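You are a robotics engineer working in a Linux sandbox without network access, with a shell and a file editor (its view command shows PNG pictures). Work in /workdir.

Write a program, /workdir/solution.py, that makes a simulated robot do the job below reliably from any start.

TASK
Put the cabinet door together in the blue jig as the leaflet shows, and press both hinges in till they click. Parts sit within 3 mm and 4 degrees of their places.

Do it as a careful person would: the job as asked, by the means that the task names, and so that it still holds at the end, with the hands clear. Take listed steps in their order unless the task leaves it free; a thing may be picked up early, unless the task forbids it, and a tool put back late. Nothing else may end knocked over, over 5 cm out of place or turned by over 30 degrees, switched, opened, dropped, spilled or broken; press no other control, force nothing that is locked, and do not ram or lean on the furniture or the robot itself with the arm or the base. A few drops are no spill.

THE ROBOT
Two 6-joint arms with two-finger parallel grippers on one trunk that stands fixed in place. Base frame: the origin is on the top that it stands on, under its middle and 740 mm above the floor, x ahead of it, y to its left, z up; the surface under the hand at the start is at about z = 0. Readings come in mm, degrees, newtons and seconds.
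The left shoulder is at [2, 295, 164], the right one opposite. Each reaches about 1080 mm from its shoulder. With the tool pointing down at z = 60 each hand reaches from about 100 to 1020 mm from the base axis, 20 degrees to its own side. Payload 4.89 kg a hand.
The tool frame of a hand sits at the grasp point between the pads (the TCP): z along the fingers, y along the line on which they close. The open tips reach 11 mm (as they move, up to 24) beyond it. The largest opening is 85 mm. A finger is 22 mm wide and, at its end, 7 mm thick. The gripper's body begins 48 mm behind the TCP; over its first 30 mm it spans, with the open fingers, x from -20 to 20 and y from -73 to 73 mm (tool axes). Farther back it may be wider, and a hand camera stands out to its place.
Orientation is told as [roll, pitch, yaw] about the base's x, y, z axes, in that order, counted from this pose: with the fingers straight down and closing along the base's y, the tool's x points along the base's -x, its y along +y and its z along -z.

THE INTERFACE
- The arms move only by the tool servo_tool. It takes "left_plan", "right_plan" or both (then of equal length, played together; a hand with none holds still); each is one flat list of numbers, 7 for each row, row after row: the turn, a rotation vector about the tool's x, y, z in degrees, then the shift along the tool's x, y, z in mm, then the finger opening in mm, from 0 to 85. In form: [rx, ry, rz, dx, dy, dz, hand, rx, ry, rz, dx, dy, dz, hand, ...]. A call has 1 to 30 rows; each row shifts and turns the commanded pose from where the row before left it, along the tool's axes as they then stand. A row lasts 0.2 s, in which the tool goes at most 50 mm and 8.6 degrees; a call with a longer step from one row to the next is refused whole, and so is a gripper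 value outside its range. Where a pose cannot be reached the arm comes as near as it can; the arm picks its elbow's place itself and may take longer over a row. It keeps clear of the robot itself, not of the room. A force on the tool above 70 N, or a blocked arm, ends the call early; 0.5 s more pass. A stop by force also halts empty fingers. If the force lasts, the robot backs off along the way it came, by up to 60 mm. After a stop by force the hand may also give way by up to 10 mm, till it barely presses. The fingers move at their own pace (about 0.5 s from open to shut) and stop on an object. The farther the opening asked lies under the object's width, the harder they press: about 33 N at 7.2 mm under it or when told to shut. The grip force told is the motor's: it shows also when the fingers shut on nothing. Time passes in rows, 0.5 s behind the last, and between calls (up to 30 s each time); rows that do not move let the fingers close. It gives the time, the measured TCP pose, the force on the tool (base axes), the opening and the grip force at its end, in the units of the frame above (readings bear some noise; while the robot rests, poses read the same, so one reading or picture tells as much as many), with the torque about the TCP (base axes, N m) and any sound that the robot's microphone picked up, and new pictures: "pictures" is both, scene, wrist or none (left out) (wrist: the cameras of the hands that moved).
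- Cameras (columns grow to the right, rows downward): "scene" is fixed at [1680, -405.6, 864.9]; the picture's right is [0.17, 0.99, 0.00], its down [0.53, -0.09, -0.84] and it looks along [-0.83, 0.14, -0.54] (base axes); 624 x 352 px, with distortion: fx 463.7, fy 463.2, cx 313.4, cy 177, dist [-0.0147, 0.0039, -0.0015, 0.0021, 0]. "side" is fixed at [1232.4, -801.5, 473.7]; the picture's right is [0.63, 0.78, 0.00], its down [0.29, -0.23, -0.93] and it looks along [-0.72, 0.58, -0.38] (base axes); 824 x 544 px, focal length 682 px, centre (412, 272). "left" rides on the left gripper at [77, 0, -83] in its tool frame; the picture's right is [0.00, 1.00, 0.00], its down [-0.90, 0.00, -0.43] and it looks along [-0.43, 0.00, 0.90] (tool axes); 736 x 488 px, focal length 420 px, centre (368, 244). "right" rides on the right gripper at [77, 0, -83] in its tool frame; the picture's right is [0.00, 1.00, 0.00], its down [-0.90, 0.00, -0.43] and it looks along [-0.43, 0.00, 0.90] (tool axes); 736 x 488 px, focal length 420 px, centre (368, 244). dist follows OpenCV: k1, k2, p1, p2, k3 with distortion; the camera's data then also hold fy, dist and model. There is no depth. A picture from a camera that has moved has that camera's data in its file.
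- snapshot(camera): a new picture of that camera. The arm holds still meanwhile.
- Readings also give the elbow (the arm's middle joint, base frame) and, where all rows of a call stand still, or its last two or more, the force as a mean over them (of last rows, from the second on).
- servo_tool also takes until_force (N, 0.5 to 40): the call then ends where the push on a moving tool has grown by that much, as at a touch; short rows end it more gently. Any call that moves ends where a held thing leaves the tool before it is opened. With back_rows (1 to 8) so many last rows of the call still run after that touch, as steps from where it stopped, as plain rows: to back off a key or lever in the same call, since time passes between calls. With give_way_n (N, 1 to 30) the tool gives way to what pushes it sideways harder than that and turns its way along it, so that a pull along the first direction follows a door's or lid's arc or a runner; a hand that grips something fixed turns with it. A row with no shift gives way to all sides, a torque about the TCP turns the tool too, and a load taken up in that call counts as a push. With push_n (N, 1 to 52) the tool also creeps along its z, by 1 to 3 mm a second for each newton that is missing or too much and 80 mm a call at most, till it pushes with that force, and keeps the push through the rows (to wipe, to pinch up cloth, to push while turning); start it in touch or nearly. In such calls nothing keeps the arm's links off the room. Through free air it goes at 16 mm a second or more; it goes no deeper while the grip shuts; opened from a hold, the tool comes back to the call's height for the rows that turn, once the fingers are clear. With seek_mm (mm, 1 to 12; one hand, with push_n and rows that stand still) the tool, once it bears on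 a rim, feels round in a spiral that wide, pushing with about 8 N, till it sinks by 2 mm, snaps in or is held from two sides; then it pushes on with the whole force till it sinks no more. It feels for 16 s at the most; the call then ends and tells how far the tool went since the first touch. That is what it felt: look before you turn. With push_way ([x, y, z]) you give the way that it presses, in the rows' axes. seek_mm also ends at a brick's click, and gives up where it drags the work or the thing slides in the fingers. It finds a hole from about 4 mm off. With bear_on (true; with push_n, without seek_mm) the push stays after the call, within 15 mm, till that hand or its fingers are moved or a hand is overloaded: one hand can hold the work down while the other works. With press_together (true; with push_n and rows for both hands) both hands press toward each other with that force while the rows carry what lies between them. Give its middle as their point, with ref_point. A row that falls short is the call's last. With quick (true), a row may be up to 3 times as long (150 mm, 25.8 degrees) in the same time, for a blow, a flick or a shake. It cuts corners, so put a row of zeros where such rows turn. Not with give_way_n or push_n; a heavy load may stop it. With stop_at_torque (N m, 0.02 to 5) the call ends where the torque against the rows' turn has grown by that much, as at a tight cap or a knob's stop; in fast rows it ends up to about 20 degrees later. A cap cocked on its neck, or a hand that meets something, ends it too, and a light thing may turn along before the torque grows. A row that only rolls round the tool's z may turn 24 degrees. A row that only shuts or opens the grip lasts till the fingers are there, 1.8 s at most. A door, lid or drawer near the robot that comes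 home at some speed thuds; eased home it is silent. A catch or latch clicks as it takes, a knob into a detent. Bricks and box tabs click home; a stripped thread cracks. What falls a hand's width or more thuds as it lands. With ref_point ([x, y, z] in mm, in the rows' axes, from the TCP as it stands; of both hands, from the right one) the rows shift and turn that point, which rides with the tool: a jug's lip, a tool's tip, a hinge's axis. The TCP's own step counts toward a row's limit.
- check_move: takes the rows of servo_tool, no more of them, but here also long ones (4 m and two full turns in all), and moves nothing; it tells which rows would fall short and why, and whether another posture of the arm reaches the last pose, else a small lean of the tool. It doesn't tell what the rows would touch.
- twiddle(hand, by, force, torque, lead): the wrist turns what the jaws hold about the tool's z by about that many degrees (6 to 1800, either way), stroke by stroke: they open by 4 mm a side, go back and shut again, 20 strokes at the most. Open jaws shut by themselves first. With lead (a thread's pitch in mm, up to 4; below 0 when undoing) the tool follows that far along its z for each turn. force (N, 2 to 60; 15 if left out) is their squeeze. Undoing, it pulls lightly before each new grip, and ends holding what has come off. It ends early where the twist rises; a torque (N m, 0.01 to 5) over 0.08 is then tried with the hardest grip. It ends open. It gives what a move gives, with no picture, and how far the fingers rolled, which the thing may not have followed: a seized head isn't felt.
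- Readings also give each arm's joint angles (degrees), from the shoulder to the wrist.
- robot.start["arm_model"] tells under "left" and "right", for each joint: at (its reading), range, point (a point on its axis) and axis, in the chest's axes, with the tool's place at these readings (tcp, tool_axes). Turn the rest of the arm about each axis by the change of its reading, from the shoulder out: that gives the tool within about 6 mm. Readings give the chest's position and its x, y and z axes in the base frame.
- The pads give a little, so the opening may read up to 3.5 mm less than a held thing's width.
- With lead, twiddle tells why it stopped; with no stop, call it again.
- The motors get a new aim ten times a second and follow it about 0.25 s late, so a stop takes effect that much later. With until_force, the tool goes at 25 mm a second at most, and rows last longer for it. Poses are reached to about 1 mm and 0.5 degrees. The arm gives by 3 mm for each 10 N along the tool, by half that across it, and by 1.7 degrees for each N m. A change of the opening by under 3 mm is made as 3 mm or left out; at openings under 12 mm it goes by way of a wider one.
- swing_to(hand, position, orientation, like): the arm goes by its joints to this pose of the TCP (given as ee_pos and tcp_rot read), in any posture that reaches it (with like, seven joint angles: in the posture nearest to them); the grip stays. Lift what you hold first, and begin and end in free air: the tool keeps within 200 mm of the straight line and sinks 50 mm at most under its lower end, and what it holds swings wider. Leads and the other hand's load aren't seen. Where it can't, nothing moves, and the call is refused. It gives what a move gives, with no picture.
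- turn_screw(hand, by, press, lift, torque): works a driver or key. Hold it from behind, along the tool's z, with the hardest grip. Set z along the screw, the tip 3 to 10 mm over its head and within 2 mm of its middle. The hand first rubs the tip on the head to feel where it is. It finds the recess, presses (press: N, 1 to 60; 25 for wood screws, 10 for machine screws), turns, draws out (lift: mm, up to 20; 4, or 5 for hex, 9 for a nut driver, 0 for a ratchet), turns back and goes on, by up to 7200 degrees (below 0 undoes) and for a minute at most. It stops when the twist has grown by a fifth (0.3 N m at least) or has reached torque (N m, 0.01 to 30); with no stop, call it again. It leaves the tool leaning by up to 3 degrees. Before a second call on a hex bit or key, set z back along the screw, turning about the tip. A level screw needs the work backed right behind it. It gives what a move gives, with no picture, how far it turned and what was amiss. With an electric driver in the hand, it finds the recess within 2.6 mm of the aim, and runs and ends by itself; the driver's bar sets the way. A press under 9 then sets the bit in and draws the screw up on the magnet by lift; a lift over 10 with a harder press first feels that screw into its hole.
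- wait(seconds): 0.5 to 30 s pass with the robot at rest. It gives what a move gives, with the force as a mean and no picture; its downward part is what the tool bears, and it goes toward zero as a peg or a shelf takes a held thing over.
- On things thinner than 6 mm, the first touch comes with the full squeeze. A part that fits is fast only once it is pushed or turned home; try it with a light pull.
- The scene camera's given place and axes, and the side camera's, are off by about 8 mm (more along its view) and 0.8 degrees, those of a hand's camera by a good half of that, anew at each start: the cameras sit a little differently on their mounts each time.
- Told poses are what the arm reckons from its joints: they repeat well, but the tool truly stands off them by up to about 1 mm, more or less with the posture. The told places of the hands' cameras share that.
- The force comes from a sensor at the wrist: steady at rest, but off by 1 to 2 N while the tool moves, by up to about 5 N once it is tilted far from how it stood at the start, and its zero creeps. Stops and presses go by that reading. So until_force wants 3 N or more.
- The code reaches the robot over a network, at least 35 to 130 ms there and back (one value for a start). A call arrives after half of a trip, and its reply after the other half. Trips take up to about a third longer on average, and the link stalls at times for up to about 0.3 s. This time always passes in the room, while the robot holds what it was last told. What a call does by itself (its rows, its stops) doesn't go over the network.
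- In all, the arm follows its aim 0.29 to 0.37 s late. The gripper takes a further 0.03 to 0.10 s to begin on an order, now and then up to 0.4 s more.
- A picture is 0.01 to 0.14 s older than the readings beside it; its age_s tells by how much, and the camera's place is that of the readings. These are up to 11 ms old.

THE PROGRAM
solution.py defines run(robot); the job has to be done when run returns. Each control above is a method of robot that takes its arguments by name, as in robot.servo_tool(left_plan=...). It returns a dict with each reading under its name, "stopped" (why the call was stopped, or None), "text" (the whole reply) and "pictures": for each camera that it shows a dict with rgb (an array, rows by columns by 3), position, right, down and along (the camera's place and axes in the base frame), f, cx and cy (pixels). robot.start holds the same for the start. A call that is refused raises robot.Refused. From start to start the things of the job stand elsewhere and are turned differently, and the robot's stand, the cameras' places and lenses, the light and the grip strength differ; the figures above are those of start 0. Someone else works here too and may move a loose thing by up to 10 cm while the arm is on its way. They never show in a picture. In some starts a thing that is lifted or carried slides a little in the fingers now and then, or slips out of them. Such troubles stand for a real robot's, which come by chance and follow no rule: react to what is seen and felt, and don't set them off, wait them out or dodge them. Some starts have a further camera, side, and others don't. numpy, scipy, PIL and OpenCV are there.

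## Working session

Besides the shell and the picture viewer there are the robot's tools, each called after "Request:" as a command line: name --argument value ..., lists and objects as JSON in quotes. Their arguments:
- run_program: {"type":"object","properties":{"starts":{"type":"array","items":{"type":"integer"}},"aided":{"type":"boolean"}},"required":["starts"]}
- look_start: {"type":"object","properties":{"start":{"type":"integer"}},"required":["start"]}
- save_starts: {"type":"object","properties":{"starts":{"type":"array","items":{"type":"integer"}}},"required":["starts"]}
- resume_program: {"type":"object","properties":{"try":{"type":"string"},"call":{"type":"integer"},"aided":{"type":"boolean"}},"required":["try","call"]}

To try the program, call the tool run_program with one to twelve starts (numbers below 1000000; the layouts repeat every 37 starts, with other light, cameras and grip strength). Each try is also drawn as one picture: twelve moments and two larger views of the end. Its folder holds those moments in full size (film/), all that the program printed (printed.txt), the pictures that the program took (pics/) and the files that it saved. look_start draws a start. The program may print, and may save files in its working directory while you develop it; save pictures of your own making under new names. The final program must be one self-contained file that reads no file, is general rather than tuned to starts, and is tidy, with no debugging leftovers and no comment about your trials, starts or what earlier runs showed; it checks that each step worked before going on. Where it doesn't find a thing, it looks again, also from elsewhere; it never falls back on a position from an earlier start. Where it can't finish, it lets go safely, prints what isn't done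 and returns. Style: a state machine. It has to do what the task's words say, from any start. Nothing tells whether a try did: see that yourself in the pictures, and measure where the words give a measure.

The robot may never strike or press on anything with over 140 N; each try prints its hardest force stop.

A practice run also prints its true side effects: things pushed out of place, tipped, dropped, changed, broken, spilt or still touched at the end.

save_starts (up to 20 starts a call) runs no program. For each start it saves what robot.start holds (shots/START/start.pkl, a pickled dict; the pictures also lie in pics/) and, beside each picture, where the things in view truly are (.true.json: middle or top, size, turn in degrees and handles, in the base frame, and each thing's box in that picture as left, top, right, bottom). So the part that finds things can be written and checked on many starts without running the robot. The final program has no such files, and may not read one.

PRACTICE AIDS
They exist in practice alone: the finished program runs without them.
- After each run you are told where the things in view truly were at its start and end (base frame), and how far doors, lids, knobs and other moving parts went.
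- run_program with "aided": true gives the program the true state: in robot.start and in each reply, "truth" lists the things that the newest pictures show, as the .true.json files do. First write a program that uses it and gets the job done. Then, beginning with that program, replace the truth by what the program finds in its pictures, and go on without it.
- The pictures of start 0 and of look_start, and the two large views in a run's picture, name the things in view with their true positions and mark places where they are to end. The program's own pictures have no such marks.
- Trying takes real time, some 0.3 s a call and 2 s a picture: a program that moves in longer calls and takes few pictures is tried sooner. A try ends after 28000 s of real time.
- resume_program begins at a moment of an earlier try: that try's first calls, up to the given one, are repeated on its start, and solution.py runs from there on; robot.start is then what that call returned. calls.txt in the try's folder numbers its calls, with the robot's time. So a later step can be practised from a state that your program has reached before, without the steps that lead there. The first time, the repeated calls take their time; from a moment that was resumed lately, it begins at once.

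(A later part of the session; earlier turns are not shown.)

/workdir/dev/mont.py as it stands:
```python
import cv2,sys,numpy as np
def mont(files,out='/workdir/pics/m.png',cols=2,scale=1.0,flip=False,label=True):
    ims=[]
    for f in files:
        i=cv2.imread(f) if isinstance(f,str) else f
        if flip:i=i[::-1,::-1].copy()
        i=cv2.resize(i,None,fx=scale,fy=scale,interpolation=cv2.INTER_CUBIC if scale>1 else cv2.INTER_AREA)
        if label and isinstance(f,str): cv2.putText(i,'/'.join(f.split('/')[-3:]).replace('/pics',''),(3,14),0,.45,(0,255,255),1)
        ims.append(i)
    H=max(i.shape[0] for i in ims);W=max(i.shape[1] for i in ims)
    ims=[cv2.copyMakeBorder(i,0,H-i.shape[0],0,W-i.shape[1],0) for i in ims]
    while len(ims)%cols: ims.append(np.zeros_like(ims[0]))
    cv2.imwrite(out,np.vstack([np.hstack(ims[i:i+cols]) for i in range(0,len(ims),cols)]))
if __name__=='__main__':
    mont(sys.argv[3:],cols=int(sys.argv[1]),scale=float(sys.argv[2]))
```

```bash
cd /workdir; for s in 9 12; do echo "=== $s"; grep -v -e hardest -e '^lead' -e '^thread' runs/024_start$s/log.txt | cut -c1-190 | head -150; done
```

```text
=== 9
STATE survey 0.00 0
kit [ 532.76 -186.06    0.55    0.05   -0.02  134.98] 0.86 [array([ 5.82, -0.87, -5.78, -0.25, -0.26,  0.08]), array([ 3.64, -1.35, -0.02,  0.66,  0.27, -0.06])]
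bores [-83.89 -35.4  -76.1   33.4 ]
   panel [295.2  40.1  74.2] x [-1. -0. -0.] up [-0. -0.  1.] sup 0.95 811 cover 0
   plain stile [ -0.1 -58.1  40.4] x [-1. -0.  0.] up [ 0. -0.  1.] sup 0.95 2279 cover 0
   bored stile [  -0.1 -124.7   40.6] x [ 1.  0. -0.] up [-0. -0.  1.] sup 0.92 945 cover 0
   rail [-276.     7.8   22.6] x [ 0.53 -0.85 -0.03] up [-0.03 -1.   -0.  ] sup 0.88 1285 cover 0
   rail [-420.7 -100.2   20.1] x [-0.82 -0.55 -0.16] up [-0.16  0.98 -0.11] sup 0.86 1341 cover 0
   hinge [ 235.2 -109.6   26.8] x [-0.  1. -0.] up [-0.  0.  1.] sup 0.91 1476 cover 0
   hinge [ 371.3 -157.7   24.5] x [-0.97  0.24 -0.01] up [-0.01 -0.02  1.  ] sup 0.86 876 cover 0
STATE choose 38.90 19
choose plain stile [0.] [ 0.  40.  52.5]
STATE locate 38.90 19
   plain stile [  0.1 -57.2  39.5] x [-1.  0.  0.] up [ 0. -0.  1.] sup 0.97 1089 cover 0.97
STATE plan 85.10 25
plan right line_up 4.30 43.00 [-0.    0.   29.79] [ 0.  0. -1.] [-1.  0. -0.] [ 0.  40.  52.5  0.  -0.   0. ]
STATE take 85.10 25
there plain stile 0.76 304.67 1.00 [-0.    0.15  2.59 -0.41  0.02  0.01]
there plain stile 0.97 243.33 1.00 [-0.    0.69  1.64  0.39  0.3  -0.02]
gripped 18.90 [-0.9 -0.8  0.9] [-0.14 -0.1   0.63  0.18  0.07  0.25]
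STATE carry 102.40 32
STATE line_up 117.20 36
jitter [ 0.01 -0.02  0.01 -0.03  0.   -0.  ]
measured [ 1.45 -0.89  0.88 -0.79  0.19 -0.32] sup 0.99 398 kit 0.90 [] []
gate [ -0.69  -3.32 105.67  -0.11  -0.24  -0.34]
jitter [ 0.03  0.   -0.    0.   -0.   -0.  ]
measured [-0.41  0.44  0.33  0.04  0.03 -0.06] sup 0.85 639 kit 0.83 [] []
gate [ -0.75  -1.1  106.4   -0.07  -0.21  -0.4 ]
STATE insert 133.50 47
steered [  0.03  -0.45 105.6   -0.07  -0.21   0.1 ]
STATE release 192.10 84
released [ 0.    0.1   0.07 -0.1  -0.    0.02] 0.99
STATE choose 202.90 89
choose rail [  6.69 -10.5  -10.5    6.83] [121.5  40.  134. ]
STATE locate 202.90 89
   rail [-420.2 -100.7   19.4] x [-0.82 -0.55 -0.16] up [-0.16  0.98 -0.1 ] sup 0.93 823 cover 0.97
STATE plan 220.70 96
plan right line_up 3.92 81.00 [  0.    13.98 -10.  ] [ 0. -1.  0.] [ 0. -0. -1.] [121.5  40.2 134.  180.    0.   -0. ]
STATE take 220.70 96
there rail 0.93 288.78 0.99 [ 0.05  1.17  0.15  0.4   0.19 -0.39]
there rail 0.95 244.68 0.99 [ 0.3   0.87  0.23  0.39  0.19 -0.31]
gripped 56.70 [-0.9  0.2  2.5] [ 0.32 -0.31 -0.33 -0.1  -0.16  0.15]
STATE carry 242.40 106
STATE line_up 253.80 110
jitter [ 0.01 -0.01  0.   -0.    0.01 -0.  ]
measured [ 0.24 -0.11  0.49  0.14  0.27 -0.22] sup 0.87 319 kit 0.63 [0.8] [224]
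gate [-2.59 -2.   13.13 -0.24  0.06 -0.26]
jitter [ 0.    0.    0.   -0.    0.01  0.  ]
measured [ 0.34  0.16  0.16 -0.01  0.02 -0.  ] sup 0.84 443 kit 0.67 [0.8] [137]
gate [-0.58 -1.46 12.77 -0.25  0.04 -0.36]
STATE insert 273.70 122
steered [ 0.43 -0.37 12.57 -0.23  0.06 -0.26]
STATE release 289.80 133
released [ 0.27  0.35  0.44  0.14  0.13 -0.16] 0.83
STATE choose 304.90 140
choose rail [0.] [-121.5   40.   134. ]
STATE locate 304.90 140
   rail [-276.5    7.4   21.7] x [ 0.53 -0.85  0.01] up [ 0.01 -1.    0.  ] sup 0.94 779 cover 1.00
STATE plan 316.30 145
plan right line_up 2.52 81.00 [  0.   -16.87 -19.74] [0.   0.87 0.5 ] [ 0.   -0.5   0.87] [-121.5    39.88  134.      0.    180.      0.  ]
STATE take 316.30 145
there rail 1.00 270.00 1.00 [-0.08 -1.12  0.19 -0.38 -0.09  0.48]
there rail 0.13 166.00 0.04 [ 1.46  0.48 -0.   -0.13  0.57  0.02]
not arrived None [ 0.09 -0.05  0.89 -0.06 -0.02  0.1 ]
again the fingers do not get round the rail
STATE locate 331.30 151
   rail [-263.9   86.4   22.3] x [ 0.52 -0.85  0.01] up [ 0.01  1.   -0.01] sup 0.85 457 cover 1.00
again the rail is not made out
STATE locate 344.00 157
   rail [-263.4   85.6   21.6] x [ 0.52 -0.86 -0.01] up [-0.01  1.   -0.  ] sup 0.82 796 cover 1.00
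STATE plan 360.00 164
plan right line_up 2.52 81.00 [ 0.   16.87 19.74] [ 0.   -0.87 -0.5 ] [ 0.    0.5  -0.87] [-121.5    39.88  134.     -0.     -0.    180.  ]
STATE take 360.00 164
there rail 1.00 270.00 1.00 [-0.54  1.11  0.03 -0.21  0.22  0.06]
there rail 1.00 166.00 1.00 [-0.13  0.81  0.08 -0.1   0.21  0.08]
gripped 56.70 [-1.7  0.1  0.1] [-0.52 -0.27 -0.36 -0.18 -0.03 -0.26]
STATE carry 379.10 173
   # 174 ['heard: thud', 'stopped in row 8 (right hand): the held thing left the tool; the commanded pose is now the measured one'] {'heard': 'thud'}
PRINT carry: the rail slipped in the right hand
STATE recover 381.20 174
STATE survey 386.10 176
kit [ 532.7  -186.09    0.44    0.07   -0.03  134.99] 0.85 [array([ 5.57, -0.88, -5.83, -0.25, -0.24,  0.09]), array([ 3.75, -1.12,  0.08,  0.69,  0.26, -0.06])]
there rail 0.84 1886.83 1.00 [-0.   -0.02 -0.02 -0.04 -0.01 -0.03]
   panel [295.3  40.1  74.1] x [-1.  0. -0.] up [-0. -0.  1.] sup 0.94 1183 cover 0
   plain stile [-0.3 40.  53. ] x [ 1.  0. -0.] up [-0.    0.01  1.  ] sup 0.97 2754 cover 0
   bored stile [  -0.  -124.7   40.8] x [ 1.  0. -0.] up [-0. -0.  1.] sup 0.91 1184 cover 0
   rail [-264.    84.    22.9] x [ 0.52 -0.86 -0.02] up [-0.02 -1.    0.01] sup 0.87 1004 cover 0
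   rail [121.9  40.1 134.5] x [ 1.   -0.01 -0.  ] up [-0.  0.  1.] sup 0.84 1881 cover 0
   hinge [ 235.2 -109.6   26.9] x [-0.  1. -0.] up [-0. -0.  1.] sup 0.92 1479 cover 0
   hinge [ 371.2 -158.    24.3] x [-0.97  0.24 -0.01] up [-0.01 -0.01  1.  ] sup 0.88 938 cover 0
STATE choose 437.90 200
choose rail [0.] [-121.5   40.   134. ]
STATE locate 437.90 200
   rail [-264.5   83.7   21.8] x [ 0.52 -0.86  0.01] up [ 0.01 -1.    0.  ] sup 0.88 805 cover 1.00
STATE plan 480.70 205
plan right line_up 2.45 81.00 [  0.   -13.78 -13.78] [0.   0.71 0.71] [ 0.   -0.71  0.71] [-121.5    39.87  134.      0.    180.      0.  ]
STATE take 480.70 205
there rail 1.00 257.32 1.00 [-0.04 -1.03 -0.54 -0.25 -0.13  0.38]
there rail 1.00 148.00 1.00 [-0.18 -0.82 -0.57 -0.2  -0.13  0.51]
gripped 57.30 [-1.4 -0.2  1.1] [-0.51 -0.29  0.36  0.29  0.2   0.2 ]
STATE carry 502.10 214
   # 215 ['heard: thud', 'stopped in row 14 (right hand): the held thing left the tool; the commanded pose is now the measured one'] {'heard': 'thud'}
PRINT carry: the rail slipped in the right hand
STATE recover 505.80 215
   # 217 ['right hand out of reach, approached as far as the arm can: row 10 (row 10: joint 3 at its end (1 is at the shoulder); short by 3.0 mm and 0.0 degrees)'] {'right hand out of reach,
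STATE survey 510.10 217
PRINT survey: no free way for the right arm
STATE recover 510.10 217
   # 219 ['right hand out of reach, approached as far as the arm can: row 1 (row 1: joint 3 at its end (1 is at the shoulder); short by 4.0 mm and 0.0 degrees)'] {'right hand out of reach, a
STATE survey 512.60 219
PRINT survey: no free way for the right arm
STATE recover 512.60 219
   # 221 ['right hand out of reach, approached as far as the arm can: row 1 (row 1: joint 3 at its end (1 is at the shoulder); short by 4.0 mm and 0.0 degrees)'] {'right hand out of reach, a
STATE survey 515.10 221
PRINT survey: no free way for the right arm
STATE recover 515.10 221
   # 223 ['right hand out of reach, approached as far as the arm can: row 1 (row 1: joint 3 at its end (1 is at the shoulder); short by 4.0 mm and 0.0 degrees)'] {'right hand out of reach, a
STATE survey 517.60 223
PRINT survey: no free way for the right arm
STATE recover 517.60 223
STATE survey 517.60 223
PRINT survey: no free way for the right arm
PRINT Not done: a rail is not in its place.
PRINT Not done: a panel is not in its place.
PRINT Not done: a bored stile is not in its place.
PRINT Not done: a hinge is not in its place.
PRINT Not done: a hinge is not in its place.
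=== 12
STATE survey 0.00 0
kit [ 533.47 -187.79    0.2    -0.04   -0.01  135.05] 0.84 [array([-0.35,  0.09,  2.85, -0.03,  0.01, -0.1 ]), array([ 0.72,  3.77,  2.54,  0.31,  0.36, -0.53])]
bores [-65.91 -33.28 -64.69  26.75]
   panel [295.1  40.1  74. ] x [1. 0. 0.] up [0. 0. 1.] sup 0.97 809 cover 0
   plain stile [ -0.1 -58.1  40.6] x [-1. -0.  0.] up [ 0. -0.  1.] sup 0.94 2430 cover 0
   bored stile [  -0.1 -124.6   41. ] x [ 1. -0. -0.] up [-0.  0.  1.] sup 0.94 971 cover 0
   rail [-346.5  -89.4   36.7] x [ 0.96  0.28 -0.01] up [-0.01 -1.    0.  ] sup 1.00 1245 cover 0
   rail [-277.5    9.4   22.7] x [ 1.    0.03 -0.01] up [-0.01 -1.    0.  ] sup 0.93 1191 cover 0
   hinge [255.1 -22.3  25.3] x [-0.31 -0.95  0.07] up [0.07 0.02 1.  ] sup 0.90 1521 cover 0
   hinge [ 412.6 -118.8   24.2] x [-0.97 -0.23 -0.  ] up [-0.   -0.01  1.  ] sup 0.92 929 cover 0
STATE choose 37.90 18
choose plain stile [0.] [ 0.  40.  52.5]
STATE locate 37.90 18
   plain stile [  0.2 -58.7  39.9] x [-1.  0.  0.] up [0. 0. 1.] sup 0.97 1001 cover 0.98
STATE plan 82.50 23
plan right line_up 4.30 43.00 [-0.    0.   29.79] [ 0.  0. -1.] [-1.  0. -0.] [ 0.  40.  52.5  0.   0.   0. ]
STATE take 82.50 23
there plain stile 0.88 310.67 1.00 [ 0.   -0.01  2.05 -0.17 -0.1   0.04]
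there plain stile 0.99 182.00 1.00 [-0.   -0.    1.08 -0.23  0.21  0.02]
gripped 18.70 [-1.4 -0.3  4.5] [ 0.22  0.62  0.65  0.38 -0.14  0.02]
STATE carry 103.70 32
STATE line_up 117.00 35
jitter [-0.02 -0.21  1.45 -0.33 -0.08 -0.17]
measured [ 0.33  1.1   0.76 -0.47  0.09  0.04] sup 0.98 543 kit 0.86 [] []
gate [ -0.1   -2.77 106.34  -0.17  -0.09   0.2 ]
jitter [-0.  0. -0.  0.  0. -0.]
measured [ 0.16  0.21 -0.15  0.    0.07 -0.06] sup 0.97 1146 kit 0.89 [] []
gate [ -0.04  -0.79 106.19  -0.17  -0.03   0.14]
STATE insert 139.70 48
steered [ -0.04  -0.79 106.19  -0.17  -0.03   0.14]
STATE release 197.80 83
released [ 0.02  0.05  0.44 -0.04 -0.03  0.07] 0.97
STATE choose 207.80 88
choose rail [5.64 6.53 6.37 5.68] [121.5  40.  134. ]
STATE locate 207.80 88
   rail [-346.5  -89.5   34.5] x [ 0.96  0.28 -0.  ] up [-0. -1. -0.] sup 0.88 804 cover 0.98
STATE plan 225.60 94
plan right line_up 3.88 81.00 [  0.   -13.98  10.  ] [0. 1. 0.] [0. 0. 1.] [121.5   40.22 134.     0.     0.     0.  ]
STATE take 225.60 94
there rail 0.97 286.65 1.00 [ 0.1  -1.5   0.31  0.26  0.01  0.2 ]
there rail 0.97 247.68 0.99 [ 0.29 -1.36  0.39  0.23 -0.01  0.12]
gripped 57.10 [0.1 1.1 0. ] [ 0.08 -0.36  0.37 -0.04  0.15  0.18]
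STATE carry 245.30 103
STATE line_up 250.50 104
jitter [-0. -0.  0.  0.  0.  0.]
measured [-0.38 -0.53  0.01  0.23  0.03 -0.02] sup 0.93 342 kit 0.79 [0.94] [401]
gate [-1.79 -2.12 12.93  0.39 -0.09 -0.13]
jitter [ 0.   -0.   -0.   -0.   -0.   -0.01]
measured [ 0.07  0.28 -0.24 -0.06 -0.03 -0.21] sup 0.96 412 kit 0.78 [0.87] [308]
gate [-0.27 -1.34 13.39  0.33 -0.12 -0.34]
STATE insert 269.80 116
steered [ 0.2   0.32 13.07 -0.07  0.2   0.16]
STATE release 285.00 126
released [-0.11  0.25  0.59 -0.02  0.05  0.05] 0.95
STATE choose 298.40 132
choose rail [0.] [-121.5   40.   134. ]
STATE locate 298.40 132
   rail [-277.5    9.6   21.1] x [1.   0.03 0.  ] up [ 0.   -1.    0.01] sup 0.95 804 cover 1.00
STATE plan 312.30 137
plan right line_up 2.52 81.00 [  0.   -16.87 -19.74] [0.   0.87 0.5 ] [ 0.   -0.5   0.87] [-121.5    39.74  134.     -0.   -180.     -0.  ]
STATE take 312.30 137
there rail 1.00 270.00 1.00 [ 0.19 -1.62 -0.01 -0.44  0.06  0.28]
there rail 0.19 170.00 0.05 [-0.78 -0.33 -0.24 -0.23 -0.7  -0.09]
not arrived None [-0.09 -0.44  0.58  0.21 -0.05 -0.15]
again the fingers do not get round the rail
STATE locate 327.70 143
   rail [-225.2   81.5   22. ] x [1.   0.06 0.01] up [0.01 1.   0.  ] sup 0.98 443 cover 1.00
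again the rail is not made out
STATE locate 339.00 147
   rail [-224.9   80.6   21.2] x [1.   0.06 0.  ] up [ 0.    1.   -0.01] sup 0.90 713 cover 1.00
STATE plan 355.00 152
PRINT plan: no grip is found for the rail
STATE recover 355.00 152
STATE survey 355.00 152
kit [ 533.46 -187.76    0.18   -0.03   -0.04  135.04] 0.87 [array([-0.6 ,  0.1 ,  3.02, -0.03,  0.03, -0.08]), array([ 0.85,  3.97,  2.6 ,  0.34,  0.34, -0.54])]
there rail 0.86 1804.86 1.00 [-0.01 -0.02 -0.01 -0.04  0.02  0.01]
   panel [295.1  40.1  74.1] x [1. 0. 0.] up [0. 0. 1.] sup 0.94 997 cover 0
   plain stile [-0.1 39.9 53.1] x [1. 0. 0.] up [0.   0.01 1.  ] sup 0.96 2620 cover 0
   bored stile [   0.  -124.6   41.1] x [ 1.  0. -0.] up [-0. -0.  1.] sup 0.96 1232 cover 0
   rail [121.5  40.  134.4] x [ 1.  0. -0.] up [-0. -0.  1.] sup 0.87 1802 cover 0
   rail [-225.1   80.9   22.8] x [ 1.    0.06 -0.  ] up [-0.  1. -0.] sup 0.92 941 cover 0
   hinge [255.1 -22.2  25.4] x [-0.31 -0.95  0.07] up [0.07 0.02 1.  ] sup 0.88 1675 cover 0
   hinge [ 412.5 -118.7   24.2] x [-0.97 -0.23 -0.  ] up [-0.   -0.01  1.  ] sup 0.92 962 cover 0
STATE choose 412.10 178
choose rail [0.] [-121.5   40.   134. ]
STATE locate 412.10 178
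   rail [-225.1   80.8   21.5] x [1.   0.06 0.01] up [ 0.01  1.   -0.01] sup 0.90 750 cover 1.00
STATE plan 455.80 185
PRINT plan: no grip is found for the rail
STATE recover 455.80 185
STATE survey 455.80 185
kit [ 533.54 -187.86    0.19   -0.04   -0.03  135.04] 0.86 [array([-0.6 ,  0.1 ,  3.02, -0.03,  0.03, -0.08]), array([ 0.85,  3.97,  2.6 ,  0.34,  0.34, -0.54])]
there rail 0.87 1773.87 1.00 [-0.01 -0.01 -0.01 -0.01  0.01 -0.01]
   panel [295.1  40.1  74. ] x [1. 0. 0.] up [0. 0. 1.] sup 0.96 954 cover 0
   plain stile [-0.1 40.1 53.1] x [ 1.  0. -0.] up [-0.    0.01  1.  ] sup 0.97 2901 cover 0
   bored stile [   0.  -124.6   41.1] x [ 1.  0. -0.] up [-0. -0.  1.] sup 0.94 1091 cover 0
   rail [121.5  40.  134.5] x [ 1.  0. -0.] up [-0. -0.  1.] sup 0.87 1774 cover 0
   rail [-225.1   80.9   22.8] x [ 1.    0.06 -0.  ] up [-0.  1. -0.] sup 0.92 1154 cover 0
   hinge [255.1 -22.2  25.2] x [-0.31 -0.95  0.07] up [0.07 0.02 1.  ] sup 0.88 1430 cover 0
   hinge [ 412.6 -118.8   24.2] x [-0.97 -0.24 -0.  ] up [-0.   -0.01  1.  ] sup 0.93 964 cover 0
STATE choose 506.30 208
choose rail [0.] [-121.5   40.   134. ]
STATE locate 506.30 208
   rail [-224.7   80.4   21.4] x [1.   0.06 0.01] up [ 0.01  1.   -0.  ] sup 0.95 577 cover 1.00
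STATE plan 538.30 213
PRINT plan: no grip is found for the rail
STATE recover 538.30 213
STATE survey 538.30 213
kit [ 533.47 -187.73    0.32   -0.02   -0.03  135.06] 0.87 [array([-0.6 ,  0.1 ,  3.02, -0.03,  0.03, -0.08]), array([ 0.85,  3.97,  2.6 ,  0.34,  0.34, -0.54])]
there rail 0.87 1673.52 0.99 [-0.01 -0.03 -0.01 -0.04  0.    0.01]
   panel [295.1  40.   74. ] x [ 1. -0. -0.] up [-0.  0.  1.] sup 0.92 911 cover 0
   plain stile [-0.2 40.1 53.1] x [ 1.  0. -0.] up [-0.    0.01  1.  ] sup 0.97 2871 cover 0
   bored stile [  -0.  -124.6   41.1] x [ 1.  0. -0.] up [-0.  0.  1.] sup 0.95 1223 cover 0
   rail [121.5  40.  134.4] x [ 1.  0. -0.] up [-0. -0.  1.] sup 0.88 1673 cover 0
   rail [-225.2   80.9   22.8] x [1.   0.06 0.  ] up [ 0.  1. -0.] sup 0.90 1146 cover 0
   hinge [255.  -22.2  25.2] x [-0.31 -0.95  0.07] up [0.07 0.02 1.  ] sup 0.89 1410 cover 0
   hinge [ 412.5 -118.9   24.1] x [-0.97 -0.24 -0.01] up [-0.01 -0.01  1.  ] sup 0.91 956 cover 0
STATE choose 592.90 238
choose rail [0.] [-121.5   40.   134. ]
STATE locate 592.90 238
   rail [-225.3   81.6   21.5] x [1.   0.05 0.  ] up [0.   1.   0.01] sup 0.90 784 cover 1.00
STATE plan 628.20 245
PRINT plan: no grip is found for the rail
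STATE recover 628.20 245
STATE survey 628.20 245
kit [ 533.4  -187.77    0.22   -0.03   -0.03  135.05] 0.86 [array([-0.6 ,  0.1 ,  3.02, -0.03,  0.03, -0.08]), array([ 0.85,  3.97,  2.6 ,  0.34,  0.34, -0.54])]
there rail 0.85 1771.80 1.00 [-0.02 -0.03 -0.02 -0.05  0.01  0.01]
   panel [295.1  40.1  74. ] x [1. 0. 0.] up [0. 0. 1.] sup 0.98 848 cover 0
   plain stile [-0.2 40.1 53.2] x [ 1.  0. -0.] up [-0.    0.01  1.  ] sup 0.97 2843 cover 0
   bored stile [  -0.  -124.6   41.3] x [ 1. -0. -0.] up [-0. -0.  1.] sup 0.96 1245 cover 0
   rail [121.4  40.  134.5] x [ 1.  0. -0.] up [-0. -0.  1.] sup 0.86 1772 cover 0
   rail [-225.1   80.9   22.8] x [1.   0.06 0.  ] up [ 0.  1. -0.] sup 0.88 1031 cover 0
   hinge [255.1 -22.2  25.2] x [-0.31 -0.95  0.07] up [0.07 0.02 1.  ] sup 0.90 1440 cover 0
   hinge [ 412.5 -118.8   24.1] x [-0.97 -0.24 -0.  ] up [-0.   -0.01  1.  ] sup 0.93 948 cover 0
STATE choose 692.60 277
choose rail [0.] [-121.5   40.   134. ]
STATE locate 692.60 277
   rail [-225.2   80.9   21.5] x [1.   0.06 0.  ] up [ 0.  1. -0.] sup 0.91 762 cover 1.00
STATE plan 729.40 283
PRINT plan: no grip is found for the rail
STATE recover 729.40 283
STATE survey 729.40 283
kit [ 533.41 -187.74    0.23   -0.02   -0.01  135.03] 0.86 [array([-0.6 ,  0.1 ,  3.02, -0.03,  0.03, -0.08]), array([ 0.85,  3.97,  2.6 ,  0.34,  0.34, -0.54])]
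there rail 0.86 1815.29 1.00 [-0.01 -0.03 -0.   -0.04  0.    0.01]
   panel [295.1  40.1  74.1] x [1. 0. 0.] up [0. 0. 1.] sup 0.94 967 cover 0
   plain stile [-0.2 40.1 53. ] x [ 1.  0. -0.] up [-0.    0.01  1.  ] sup 0.97 2792 cover 0
   bored stile [   0.  -124.6   41.2] x [ 1.  0. -0.] up [-0.  0.  1.] sup 0.96 1361 cover 0
   rail [121.5  40.  134.5] x [ 1.  0. -0.] up [-0. -0.  1.] sup 0.86 1815 cover 0
   rail [-225.1   81.    22.7] x [ 1.    0.06 -0.01] up [-0.01  1.   -0.01] sup 0.90 1162 cover 0
   hinge [255.1 -22.1  25.3] x [-0.31 -0.95  0.07] up [0.07 0.02 1.  ] sup 0.88 1725 cover 0
```

View /workdir/runs/024_start9/film.png

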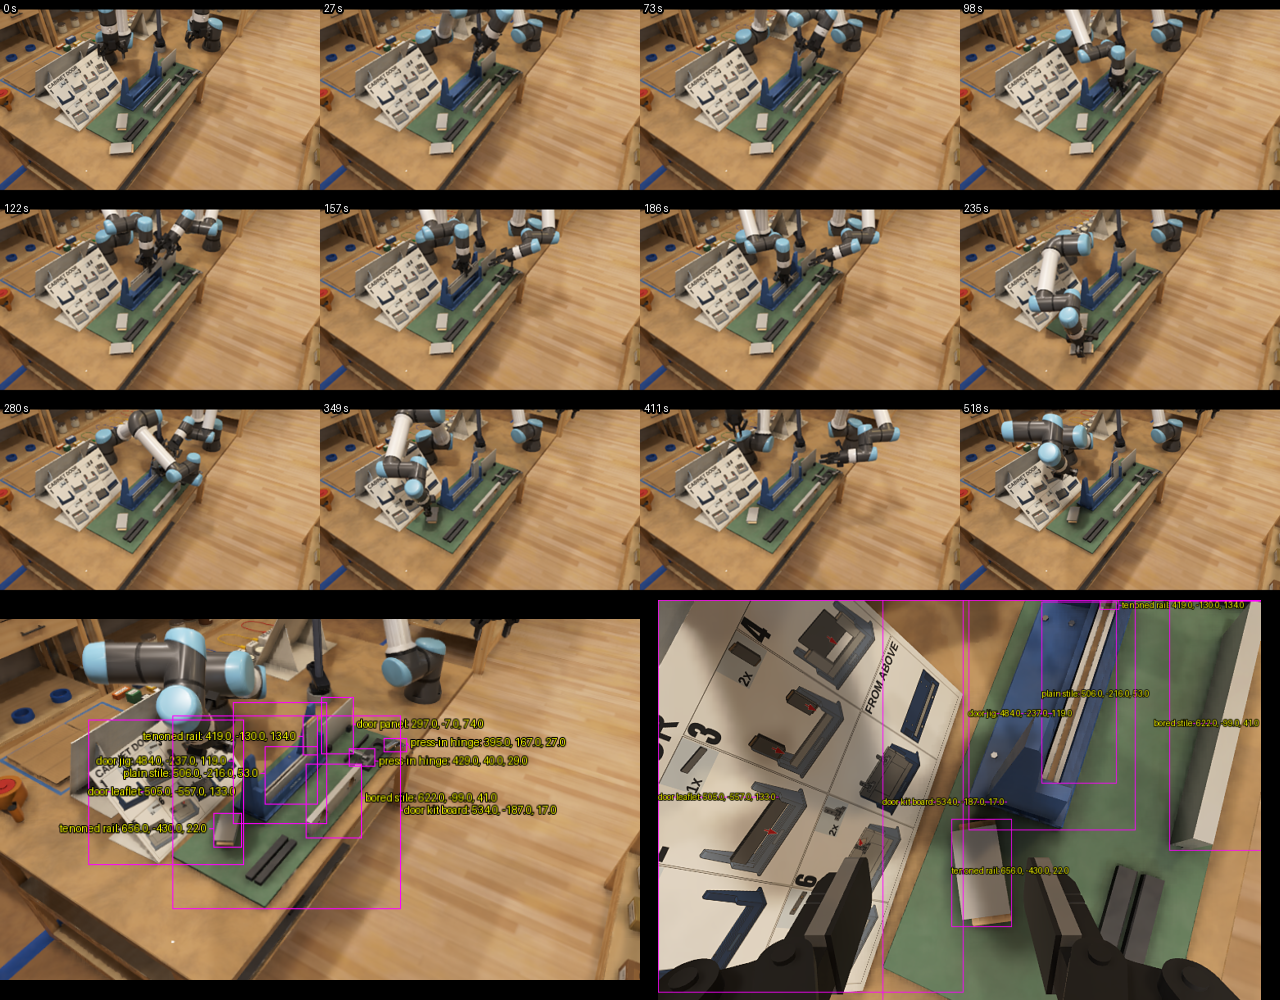

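```bash
cd /workdir && for s in 10 11; do echo "=== $s"; grep -v -e hardest -e '^lead' -e '^thread' -e jitter runs/024_start$s/log.txt | cut -c1-190 | awk '{print} /PRINT plan/{exit}' | grep -v -e '^there' -e '^gate' -e '^measured'; done; grep -v -e hardest -e '^lead' -e '^thread' -e jitter runs/024_start4/log.txt | cut -c1-190 | grep -B12 -A25 'PRINT'; grep -v -e hardest -e '^lead' -e '^thread' -e jitter runs/024_start14/log.txt | cut -c1-250 | grep -B6 -A3 'PRINT'; grep -v -e hardest -e '^lead' -e '^thread' -e jitter runs/024_start8/log.txt | cut -c1-250 | grep -B6 -A3 'PRINT'
```

```text
=== 10
STATE survey 0.00 0
kit [ 464.01 -186.98    1.13   -0.02    0.    134.93] 0.86 [array([ 0.77, -1.05,  4.49, -0.26,  0.02,  0.  ]), array([ 3.23, -0.41,  6.79,  0.31, -0.41, -0.03])]
bores [  0.   -65.28 -77.65  41.08]
   panel [295.3  40.1  74. ] x [-1. -0. -0.] up [-0. -0.  1.] sup 0.91 784 cover 0
   plain stile [-223.   -29.2   41.8] x [ 1.    0.05 -0.01] up [-0.01  0.    1.  ] sup 0.96 2264 cover 0
   bored stile [   0.  -124.6   40.8] x [ 1. -0. -0.] up [-0. -0.  1.] sup 0.94 1020 cover 0
   rail [-404.  -131.1   22.8] x [-0.7  -0.71  0.01] up [0.01 1.   0.01] sup 0.91 1198 cover 0
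   rail [-232.9 -145.    22.3] x [-0.02 -1.    0.  ] up [0. 1. 0.] sup 0.93 998 cover 0
   hinge [ 235.1 -109.6   26.9] x [-0.  1.  0.] up [0. 0. 1.] sup 0.93 1471 cover 0
   hinge [ 353.6 -178.4   16.5] x [ 0.95  0.11 -0.28] up [-0.28  0.16  0.95] sup 0.94 774 cover 0
STATE choose 48.20 20
choose plain stile [0.] [ 0.  40.  52.5]
STATE locate 48.20 20
   plain stile [-222.4  -28.5   39.1] x [1.   0.05 0.  ] up [0. 0. 1.] sup 0.98 1313 cover 0.99
STATE plan 99.70 28
plan right line_up 4.30 43.00 [-0.    0.   29.79] [ 0.  0. -1.] [-1.  0. -0.] [ 0.  40.  52.5  0.   0.   0. ]
STATE take 99.70 28
gripped 18.70 [-0.3  0.4  0.2] [ 0.19 -0.21 -0.16  0.3   0.2   0.04]
STATE carry 117.40 35
STATE line_up 124.80 38
STATE insert 143.60 49
steered [ -0.24  -1.34 105.93  -0.21   0.03  -0.35]
STATE release 195.60 80
released [ 0.03 -0.01  0.69 -0.17 -0.06 -0.17] 0.87
STATE choose 205.80 85
choose rail [ 6.55 -1.34 -2.17  6.56] [121.5  40.  134. ]
STATE locate 205.80 85
   rail [-233.5 -145.    20.7] x [-0.02 -1.   -0.01] up [-0.01  1.   -0.01] sup 0.88 583 cover 0.99
STATE plan 216.40 90
STATE locate 216.40 90
   bored stile [  -1.  -124.1   39.5] x [ 1. -0. -0.] up [-0.   -0.01  1.  ] sup 0.88 462 cover 0.98
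STATE plan 230.60 96
plan right lay_down 12.68 43.00 [-0.    0.   12.29] [ 0.  0. -1.] [-1.  0. -0.] [  27.69 -126.93   40.6     0.     -0.    177.22]
STATE take 230.60 96
gripped 18.70 [ 0.  -0.9  0.8] [ 0.14 -0.11 -0.13 -0.06 -0.31 -0.05]
STATE carry 262.80 107
STATE lay_down 273.10 109
   # 110 ["stopped in row 15 (right hand): the force on the tool changed by as much as was asked; the commanded pose now lies on the row's line, as far along as the tool got"] {}
laid [ 0.23 -0.64 -1.25  0.03  0.03  0.3 ] stopped in row 15 (right hand): the force on the tool changed by as much as was asked; the commanded pose now lies on the row's line, as far along 
STATE choose 281.80 112
choose rail [-1.61 -1.32 -2.15 -2.42] [121.5  40.  134. ]
STATE locate 281.80 112
   rail [-403.7 -132.1   20.8] x [-0.7  -0.71 -0.01] up [-0.01  1.    0.01] sup 0.79 663 cover 0.94
STATE plan 294.20 117
plan right line_up 3.36 81.00 [  0.    24.98 -10.  ] [ 0. -1.  0.] [ 0. -0. -1.] [121.5   39.71 134.   180.     0.    -0.  ]
STATE take 294.20 117
gripped 56.80 [-0.2  0.4  2.8] [-0.08  0.05 -1.    0.18  0.18 -0.05]
STATE carry 311.60 125
STATE line_up 318.20 126
STATE insert 349.10 141
steered [ 0.05  0.24 13.19  0.12  0.18 -0.07]
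STATE release 368.90 154
released [-0.17  0.07  0.37 -0.02  0.08 -0.1 ] 0.92
STATE choose 380.30 160
choose rail [0.] [-121.5   40.   134. ]
STATE locate 380.30 160
   rail [-233.2 -144.8   20.2] x [-0.02 -1.    0.  ] up [ 0.  1. -0.] sup 0.81 739 cover 0.97
STATE plan 393.60 164
PRINT plan: no grip is found for the rail
=== 11
STATE survey 0.00 0
kit [ 604.84 -258.16    0.26   -0.03   -0.05  135.  ] 0.85 [array([-2.47,  2.29, -7.42,  0.29, -0.  ,  0.04]), array([ 1.32, -0.2 ,  6.8 ,  0.2 ,  0.11, -0.12])]
bores [-95.29 -36.18  65.55 -73.07]
   panel [295.2  40.3  73.5] x [-1. -0.  0.] up [ 0. -0.  1.] sup 0.94 817 cover 0
   plain stile [ -0.1 -58.   40.8] x [-1. -0.  0.] up [ 0. -0.  1.] sup 0.96 2719 cover 0
   bored stile [  -0.  -124.6   41.2] x [ 1.  0. -0.] up [-0. -0.  1.] sup 0.94 1166 cover 0
   rail [-216.9    2.8   22.9] x [ 0.97  0.23 -0.02] up [-0.02 -1.    0.  ] sup 0.90 1161 cover 0
   rail [-395.8 -140.    22.9] x [ 0.79  0.62 -0.02] up [-0.02 -1.    0.01] sup 0.92 1148 cover 0
   hinge [429.1 -64.8  15.9] x [-0.29  0.95 -0.1 ] up [-0.1   0.27  0.96] sup 0.92 1079 cover 0
   hinge [ 325.2 -109.7   26.9] x [ 0.    1.   -0.01] up [-0.01  0.01  1.  ] sup 0.90 1088 cover 0
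STATE choose 43.20 20
choose plain stile [0.] [ 0.  40.  52.5]
STATE locate 43.20 20
   plain stile [  0.7 -58.6  39.6] x [-1. -0. -0.] up [-0.    0.01  1.  ] sup 0.94 978 cover 0.99
STATE plan 93.20 26
plan right line_up 4.30 43.00 [-0.    0.   29.79] [ 0.  0. -1.] [-1.  0. -0.] [-0.  40.  52.5 -0.   0.  -0. ]
STATE take 93.20 26
gripped 18.80 [-0.2  0.4  0. ] [-0.46 -0.16 -0.52  0.18  0.3  -0.09]
STATE carry 113.20 34
STATE line_up 124.90 36
STATE insert 142.30 47
steered [  0.13  -1.04 105.87  -0.09   0.07  -0.25]
STATE release 199.40 82
released [-0.03 -0.    0.27 -0.04  0.06 -0.12] 1.00
STATE choose 209.90 87
choose rail [ -3.05 -10.5  -10.5   -3.73] [-121.5   40.   134. ]
STATE locate 209.90 87
   rail [-216.6    2.5   20.6] x [ 0.97  0.24 -0.01] up [-0.01 -1.    0.01] sup 0.65 719 cover 1.00
STATE plan 221.70 91
plan right line_up 1.69 81.00 [  0.   -13.78 -23.78] [0.   0.71 0.71] [ 0.   -0.71  0.71] [-121.5    40.27  134.      0.    180.      0.  ]
STATE take 221.70 91
gripped 56.80 [ 0.5 -1.  -2.4] [ 0.04  0.78 -0.27 -0.04  0.08 -0.21]
STATE carry 241.70 99
STATE line_up 255.40 103
STATE insert 276.80 114
steered [-0.08 -0.08 13.52  0.03 -0.36 -0.09]
STATE release 297.80 128
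released [-0.46 -0.27  0.56  0.06 -0.04  0.13] 0.89
STATE choose 310.50 134
choose rail [0.] [121.5  40.  134. ]
STATE locate 310.50 134
   rail [-396.2 -139.6   20.2] x [ 0.78  0.62 -0.02] up [-0.02 -1.   -0.01] sup 0.82 553 cover 0.97
STATE plan 321.20 139
PRINT plan: no grip is found for the rail
   hinge [ 75.  -83.4  28.2] x [ 0.19 -0.94 -0.29] up [-0.29 -0.    0.96] sup 0.89 577 cover 0.96
STATE plan 838.20 371
plan right line_up 2.26 39.80 [39.19  0.   26.62] [-0.5   0.   -0.87] [-0.87  0.    0.5 ] [-84.69  30.23 221.3   69.42 -69.13  69.42]
STATE take 838.20 371
there hinge 0.96 259.90 1.00 [-0.02 -0.01 -0.61 -0.06  0.19 -0.04]
there hinge 0.91 264.14 1.00 [ 0.25  0.11  0.04 -0.03 -0.02 -0.  ]
gripped 16.00 [ 0.9 -1.7 -1.5] [ 0.56 -0.36 -0.15  0.23 -0.3  -0.07]
STATE carry 860.20 381
STATE line_up 869.80 383
measured [-0.04 -0.25 -0.36 -0.21  0.12  0.2 ] sup 0.81 250 kit 0.84 [0.84 0.87 0.   0.   0.93 0.8 ] [ 71 202   0   0 393  34]
gate [ -0.3  -15.13   0.15  -0.22  -0.23   0.02]
measured [-0.38  0.05  0.24  0.09 -0.07  0.07] sup 0.84 398 kit 0.85 [0.71 0.66 0.   0.   0.89 0.37] [100 248   0   0 401 177]
PRINT line_up: a part of the door has left its place
STATE recover 896.80 395
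STATE set_aside 907.20 398
STATE carry 907.20 398
STATE lay_down 923.00 401
   # 402 ["stopped in row 14 (right hand): the force on the tool changed by as much as was asked; the commanded pose now lies on the row's line, as far along as the tool got"] {}
laid [ 0.19  0.98  0.34 -0.06 -0.14  0.04] stopped in row 14 (right hand): the force on the tool changed by as much as was asked; the commanded pose now lies on the row's line, as far along 
STATE choose 931.60 404
STATE survey 931.60 404
kit [ 534.36 -186.23    0.32    0.03   -0.06  135.03] 0.90 [array([-1.49,  0.19, -0.52, -0.01,  0.28,  0.15]), array([ 5.42,  1.14, -3.88,  0.03,  0.09, -0.19])]
there hinge 0.80 818.00 0.99 [ 0.05 -0.05  0.03 -0.34 -0.03 -0.07]
   panel [ -0.4  40.5 132.4] x [ 1.  0. -0.] up [-0. -0.  1.] sup 0.00 0 cover 0
   plain stile [-0.3 39.4 52.8] x [ 1.  0. -0.] up [-0.  0.  1.] sup 0.87 1193 cover 0
   bored stile [  0.   39.8 215.6] x [ 1. -0. -0.] up [-0.  0.  1.] sup 0.90 1435 cover 0
   rail [121.3  39.8 134.7] x [ 1. -0.  0.] up [ 0. -0.  1.] sup 0.79 666 cover 0
   rail [-121.7   39.5  133.9] x [-1. -0.  0.] up [ 0. -0.  1.] sup 0.75 532 cover 0
   hinge [ 85.1  29.3 221.3] x [-0.01 -0.01  1.  ] up [ 1.   -0.01 -0.01] sup 0.82 816 cover 0
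   hinge [-250.8   72.    29. ] x [-0.43 -0.85 -0.3 ] up [-0.3   0.01  0.95] sup 0.90 973 cover 0
STATE choose 993.60 433
choose hinge [0.] [-85.   30.5 221.5]
STATE locate 993.60 433
   hinge [-251.3   72.    28.3] x [-0.43 -0.85 -0.29] up [-0.29 -0.    0.96] sup 0.88 577 cover 0.94
STATE plan 1017.50 438
plan right line_up 1.84 39.80 [33.19  0.   23.92] [-0.5   0.   -0.87] [-0.87  0.    0.5 ] [-84.99  30.38 221.7   69.3  -69.31  69.19]
STATE take 1017.50 438
there hinge 0.84 260.78 1.00 [-0.46 -0.05 -0.78  0.22 -0.75  0.19]
STATE survey 0.00 0
kit [ 462.91 -186.45    1.04   -0.     -0.    135.03] 0.87 [array([-0.11, -3.04, -2.12, -0.23,  0.  , -0.29]), array([ 1.31, -1.7 , 13.54,  0.04, -0.13, -0.1 ])]
bores [-25.35   7.66 -41.22  23.26]
missing ['the bores']
   # 25 ["left hand out of reach, approached as far as the arm can: row 14 (row 14: the arm would meet the robot's body; short by 6.0 mm and 0.0 degrees)"] {'left hand out of reach, approached as far as the arm can': "row 14 (row 14: the arm would me
PRINT survey: the left arm did not get through: left hand out of reach, approached as far as the arm can
STATE recover 93.10 25
STATE survey 100.40 28
kit [ 462.98 -186.51    0.72   -0.      0.    135.04] 0.88 [array([-0.68, -3.32, -1.81, -0.25,  0.09, -0.3 ]), array([ 1.31, -1.55, 13.86,  0.05, -0.12, -0.12])]
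--
STATE take 339.60 131
there rail 0.93 287.07 1.00 [ 0.31  0.69 -0.96  0.14  0.06 -0.12]
there rail 0.97 243.08 1.00 [ 0.23  0.52 -1.24  0.17  0.07 -0.05]
gripped 56.80 [0.1 0.4 0.6] [0.1  0.25 0.43 0.1  0.01 0.17]
STATE carry 357.70 139
   # 140 ['heard: thud', 'stopped in row 13 (right hand): the held thing left the tool; the commanded pose is now the measured one'] {'heard': 'thud'}
PRINT carry: the rail slipped in the right hand
STATE recover 361.20 140
STATE survey 366.40 142
kit [ 462.99 -186.42    0.54    0.     -0.03  135.04] 0.87 [array([-1.34, -3.48, -1.67, -0.27,  0.15, -0.27]), array([ 1.26, -1.7 , 13.91,  0.06, -0.11, -0.11])]
STATE take 310.10 120
there rail 0.94 295.94 1.00 [-0.12 -1.12  0.99 -0.11 -0.23  0.78]
there rail 0.96 244.72 1.00 [-0.39 -0.96  1.35 -0.09 -0.23  0.65]
gripped 56.90 [-0.3  0.8 -0.4] [-0.22  0.14 -0.09 -0.04  0.26  0.14]
STATE carry 336.70 130
   # 131 ['heard: thud', 'stopped in row 16 (right hand): the held thing left the tool; the commanded pose is now the measured one'] {'heard': 'thud'}
PRINT carry: the rail slipped in the right hand
STATE recover 340.60 131
STATE survey 345.70 133
kit [ 497.45 -152.11   -0.27    0.04    0.01  135.03] 0.86 [array([-1.37,  3.29, -9.94, -0.25,  0.14,  0.15]), array([ -0.8 ,   4.3 , -17.11,  -0.15,  -0.14,  -0.17])]
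```

View /workdir/runs/024_start10/film.png

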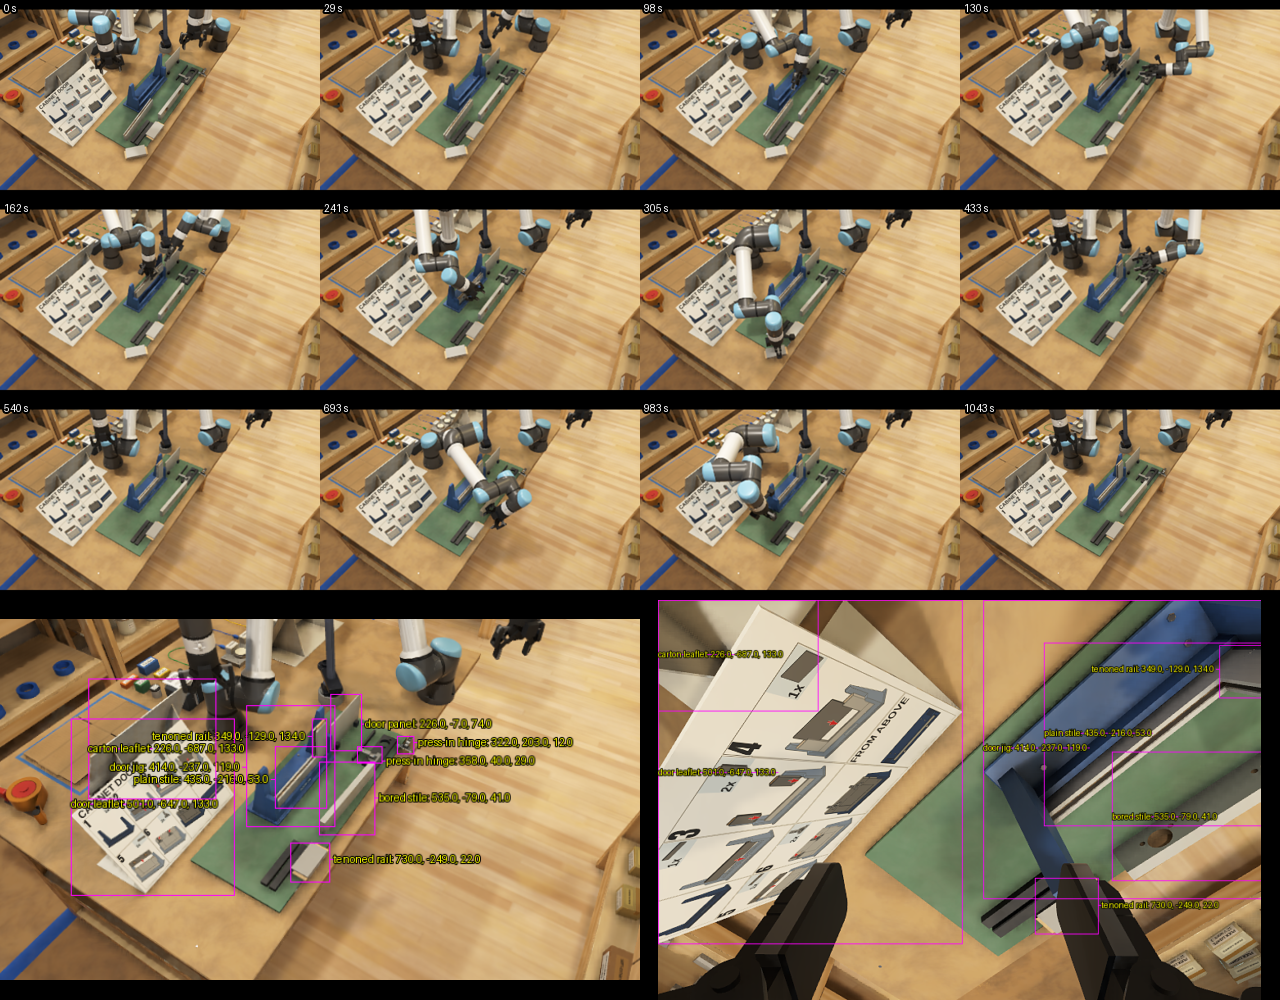

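```bash
cd /workdir && grep -H "slipped" runs/*/printed.txt | cut -c1-120; grep -H -B3 "left the tool" runs/02[0-4]*/printed.txt runs/024*/log.txt | grep -e "left the tool" | cut -c1-150; cat dev/data.py
```

```text
runs/022_start13/printed.txt:carry: the rail slipped in the right hand
runs/022_start23/printed.txt:carry: the hinge slipped in the right hand
runs/022_start26/printed.txt:carry: the rail slipped in the right hand
runs/024_start14/printed.txt:carry: the rail slipped in the right hand
runs/024_start8/printed.txt:carry: the rail slipped in the right hand
runs/024_start9/printed.txt:carry: the rail slipped in the right hand
runs/024_start9/printed.txt:carry: the rail slipped in the right hand
runs/022_start13/printed.txt:   # 33 ['heard: thud', 'stopped in row 20 (right hand): the held thing left the tool; the commanded pose is now the meas
runs/022_start23/printed.txt:   # 440 ['stopped in row 20 (right hand): the held thing left the tool; the commanded pose is now the measured one'] {}
runs/022_start26/printed.txt:   # 366 ['stopped in row 5 (right hand): the held thing left the tool; the commanded pose is now the measured one'] {}
runs/024_start14/log.txt:   # 140 ['heard: thud', 'stopped in row 13 (right hand): the held thing left the tool; the commanded pose is now the measure
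runs/024_start8/log.txt:   # 131 ['heard: thud', 'stopped in row 16 (right hand): the held thing left the tool; the commanded pose is now the measured
runs/024_start9/log.txt:   # 174 ['heard: thud', 'stopped in row 8 (right hand): the held thing left the tool; the commanded pose is now the measured 
runs/024_start9/log.txt:   # 215 ['heard: thud', 'stopped in row 14 (right hand): the held thing left the tool; the commanded pose is now the measured
import re,sys,glob,json,pickle,time,os;sys.path.insert(0,'/workdir');sys.path.insert(0,'/workdir/dev')
import numpy as np,cv2
np.set_printoptions(precision=2,suppress=True,linewidth=170)
import lib as S
from lib import *
from lay import things
from mont import mont
STARTS=[0,1,2,4,5,8,13,16,19,23,25,26]
def pic(f):
    j=json.load(open(f[:-4]+'.json'));j['rgb']=cv2.imread(f)[...,::-1];return j
def survey(s):
    d=sorted(glob.glob(f'/workdir/runs/00[78]_start{s}'))[0]
    kit,rec=pickle.load(open(d+'/survey.pkl','rb'))
    fs=[f for f in sorted(glob.glob(d+'/pics/*.png')) if '/000_' not in f]
    fingers=Solids.around(gripper_clouds(85)).at(inv(CAMERA))
    return kit,[View(pic(f),c,np.eye(4),fingers,b) for f,(c,t,b) in zip(fs,rec)]
def truth(s):
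    os.chdir('/workdir');T=things(s)
    b=[t for t in T if t['name']=='door panel'][0]
    K=shift(b['centre'][0],b['centre'][1],0)@turn(Z,135)@shift(-295,-40,0)
    return K,T
def draw(view,things,scale=1,col=None,solids=None):
    im=cv2.resize(view.image[...,::-1].clip(0,255).astype(np.uint8),None,fx=scale,fy=scale,interpolation=cv2.INTER_CUBIC)
    solids=solids or solids_of(things)
    for i,t in enumerate(things):
        P=moved(t.pose,t.shape.edges);P=P[view.shows(P,solids)]
        c=(255,255,0) if t.kind=='kit' else [(0,0,255),(255,0,255),(0,255,255),(0,140,255)][i%4]
        for u in view.pixels(P): cv2.circle(im,tuple(((u+.5)*scale-.5).round().astype(int)),0 if scale<2 else 1,c,-1)
    return im
def calibrated(s):
    K0,V=survey(s);K,P,mounts,vp=pickle.load(open('/workdir/dev/cal.pkl','rb'))[s]
    for v,(p,w) in zip(V,vp):
        v.pose,v.wobble=p,w;v.fingers=Solids.around(gripper_clouds(85)).at(inv(CAMERA@mounts[v.camera]))
    return V,Thing('kit',K),[Thing('bored stile',P[0]),Thing('panel',P[1])],mounts
def load_shot(f,which=0):
    """views, things, part of a dumped shot"""
    d=os.path.dirname(f);V,T,P=pickle.load(open(f,'rb'));js={g:json.load(open(g[:-4]+'.json')) for g in sorted(glob.glob(d+'/pics/*.png'))}
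    out=[];own=[int(os.path.basename(g).split('_')[0]) for c,told,*_ in V for m in [[g for g,j in js.items() if g.endswith(c+'.png') and np.linalg.norm(np.array(j['position'])-told[:3,3])<.12]] if len(m)==1 for g in m];guess=np.median(own)+.6 if own else 1e9
    for c,told,p,w,fi,b in V:
        m=[g for g,j in js.items() if g.endswith(c+'.png') and np.linalg.norm(np.array(j['position'])-told[:3,3])<.12]
        m=sorted(m,key=lambda g:abs(int(os.path.basename(g).split('_')[0])-guess))
        v=View(pic(m[0]),c,np.eye(4),fi and Solids(fi),b);v.pose,v.wobble=p,w;v.files=m;out.append(v)
    return out,[Thing(*t) for t in T],P and Thing(*P)
import builtins
def note(*a):
    print(*[('%.2f' % x if isinstance(x, (float, np.floating)) else x) for x in a], flush=True)
S.note=note;S.shot=lambda *a:0;S.tell=lambda *a:0
from fake import Fake
def job_from(s,things):
    """a job on the kinematic fake with these things known"""
    j=Job(Fake(s,S));c=j.cell;c.kit.pose=things[0].pose;c.parts=list(things[1:]);c.park(j.watcher)
    for pl in j.places:
        for p in c.parts:
            if p.kind==pl.kind and np.linalg.norm((inv(c.kit.pose)@p.pose)[:3,3]-pl.pose[:3,3])<6: pl.part=p
    return j
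def job_at(run,call,state='*'):
    import re
    d=pickle.load(open(sorted(glob.glob(f'/workdir/runs/{run}/s{call:03d}_{state}.pkl'),key=os.path.getmtime)[-1],'rb'))
    n=int(re.search(r'start(\d+)',run)[1])%37
    job=Job(Fake(n if n<27 else 0,S));c=job.cell;allp=job.places+job.stands
    c.kit.pose,c.mounts,c.parts=d['kit'],d['mounts'],[Thing(*p) for p in d['parts']]
    at=lambda L,i:None if i is None else L[i]
    for p,i in zip(job.places,d['fitted']): p.part=at(c.parts,i)
    for h,(aim,asked,held,grasp,width) in d['arms'].items():
        a=c.arms[h];c.robot.T[h]=aim;a.aim,a.asked=aim,(width if held is not None else asked);a.play(aim[None])
        a.held,a.grasp,a.width=at(c.parts,held),grasp,width
    job.part,job.target,job.place,job.alike=at(c.parts,d.get('part')),at(allp,d.get('target')),at(allp,d.get('place')),d.get('alike')
    job.worker,job.origin=c.arms[d['worker']],d.get('origin')
    mk=lambda g:g and GRIPS['hinge'][0].but(**dict(g,onward=mk(g.get('onward'))))
    job.grip=mk(d.get('grip'))
    if d.get('then'): job.then=getattr(job,d['then'])
    for p,k in zip(job.places,d.get('clicked',[])): p.clicked=k
    job.in_doubt=False
    return job
```

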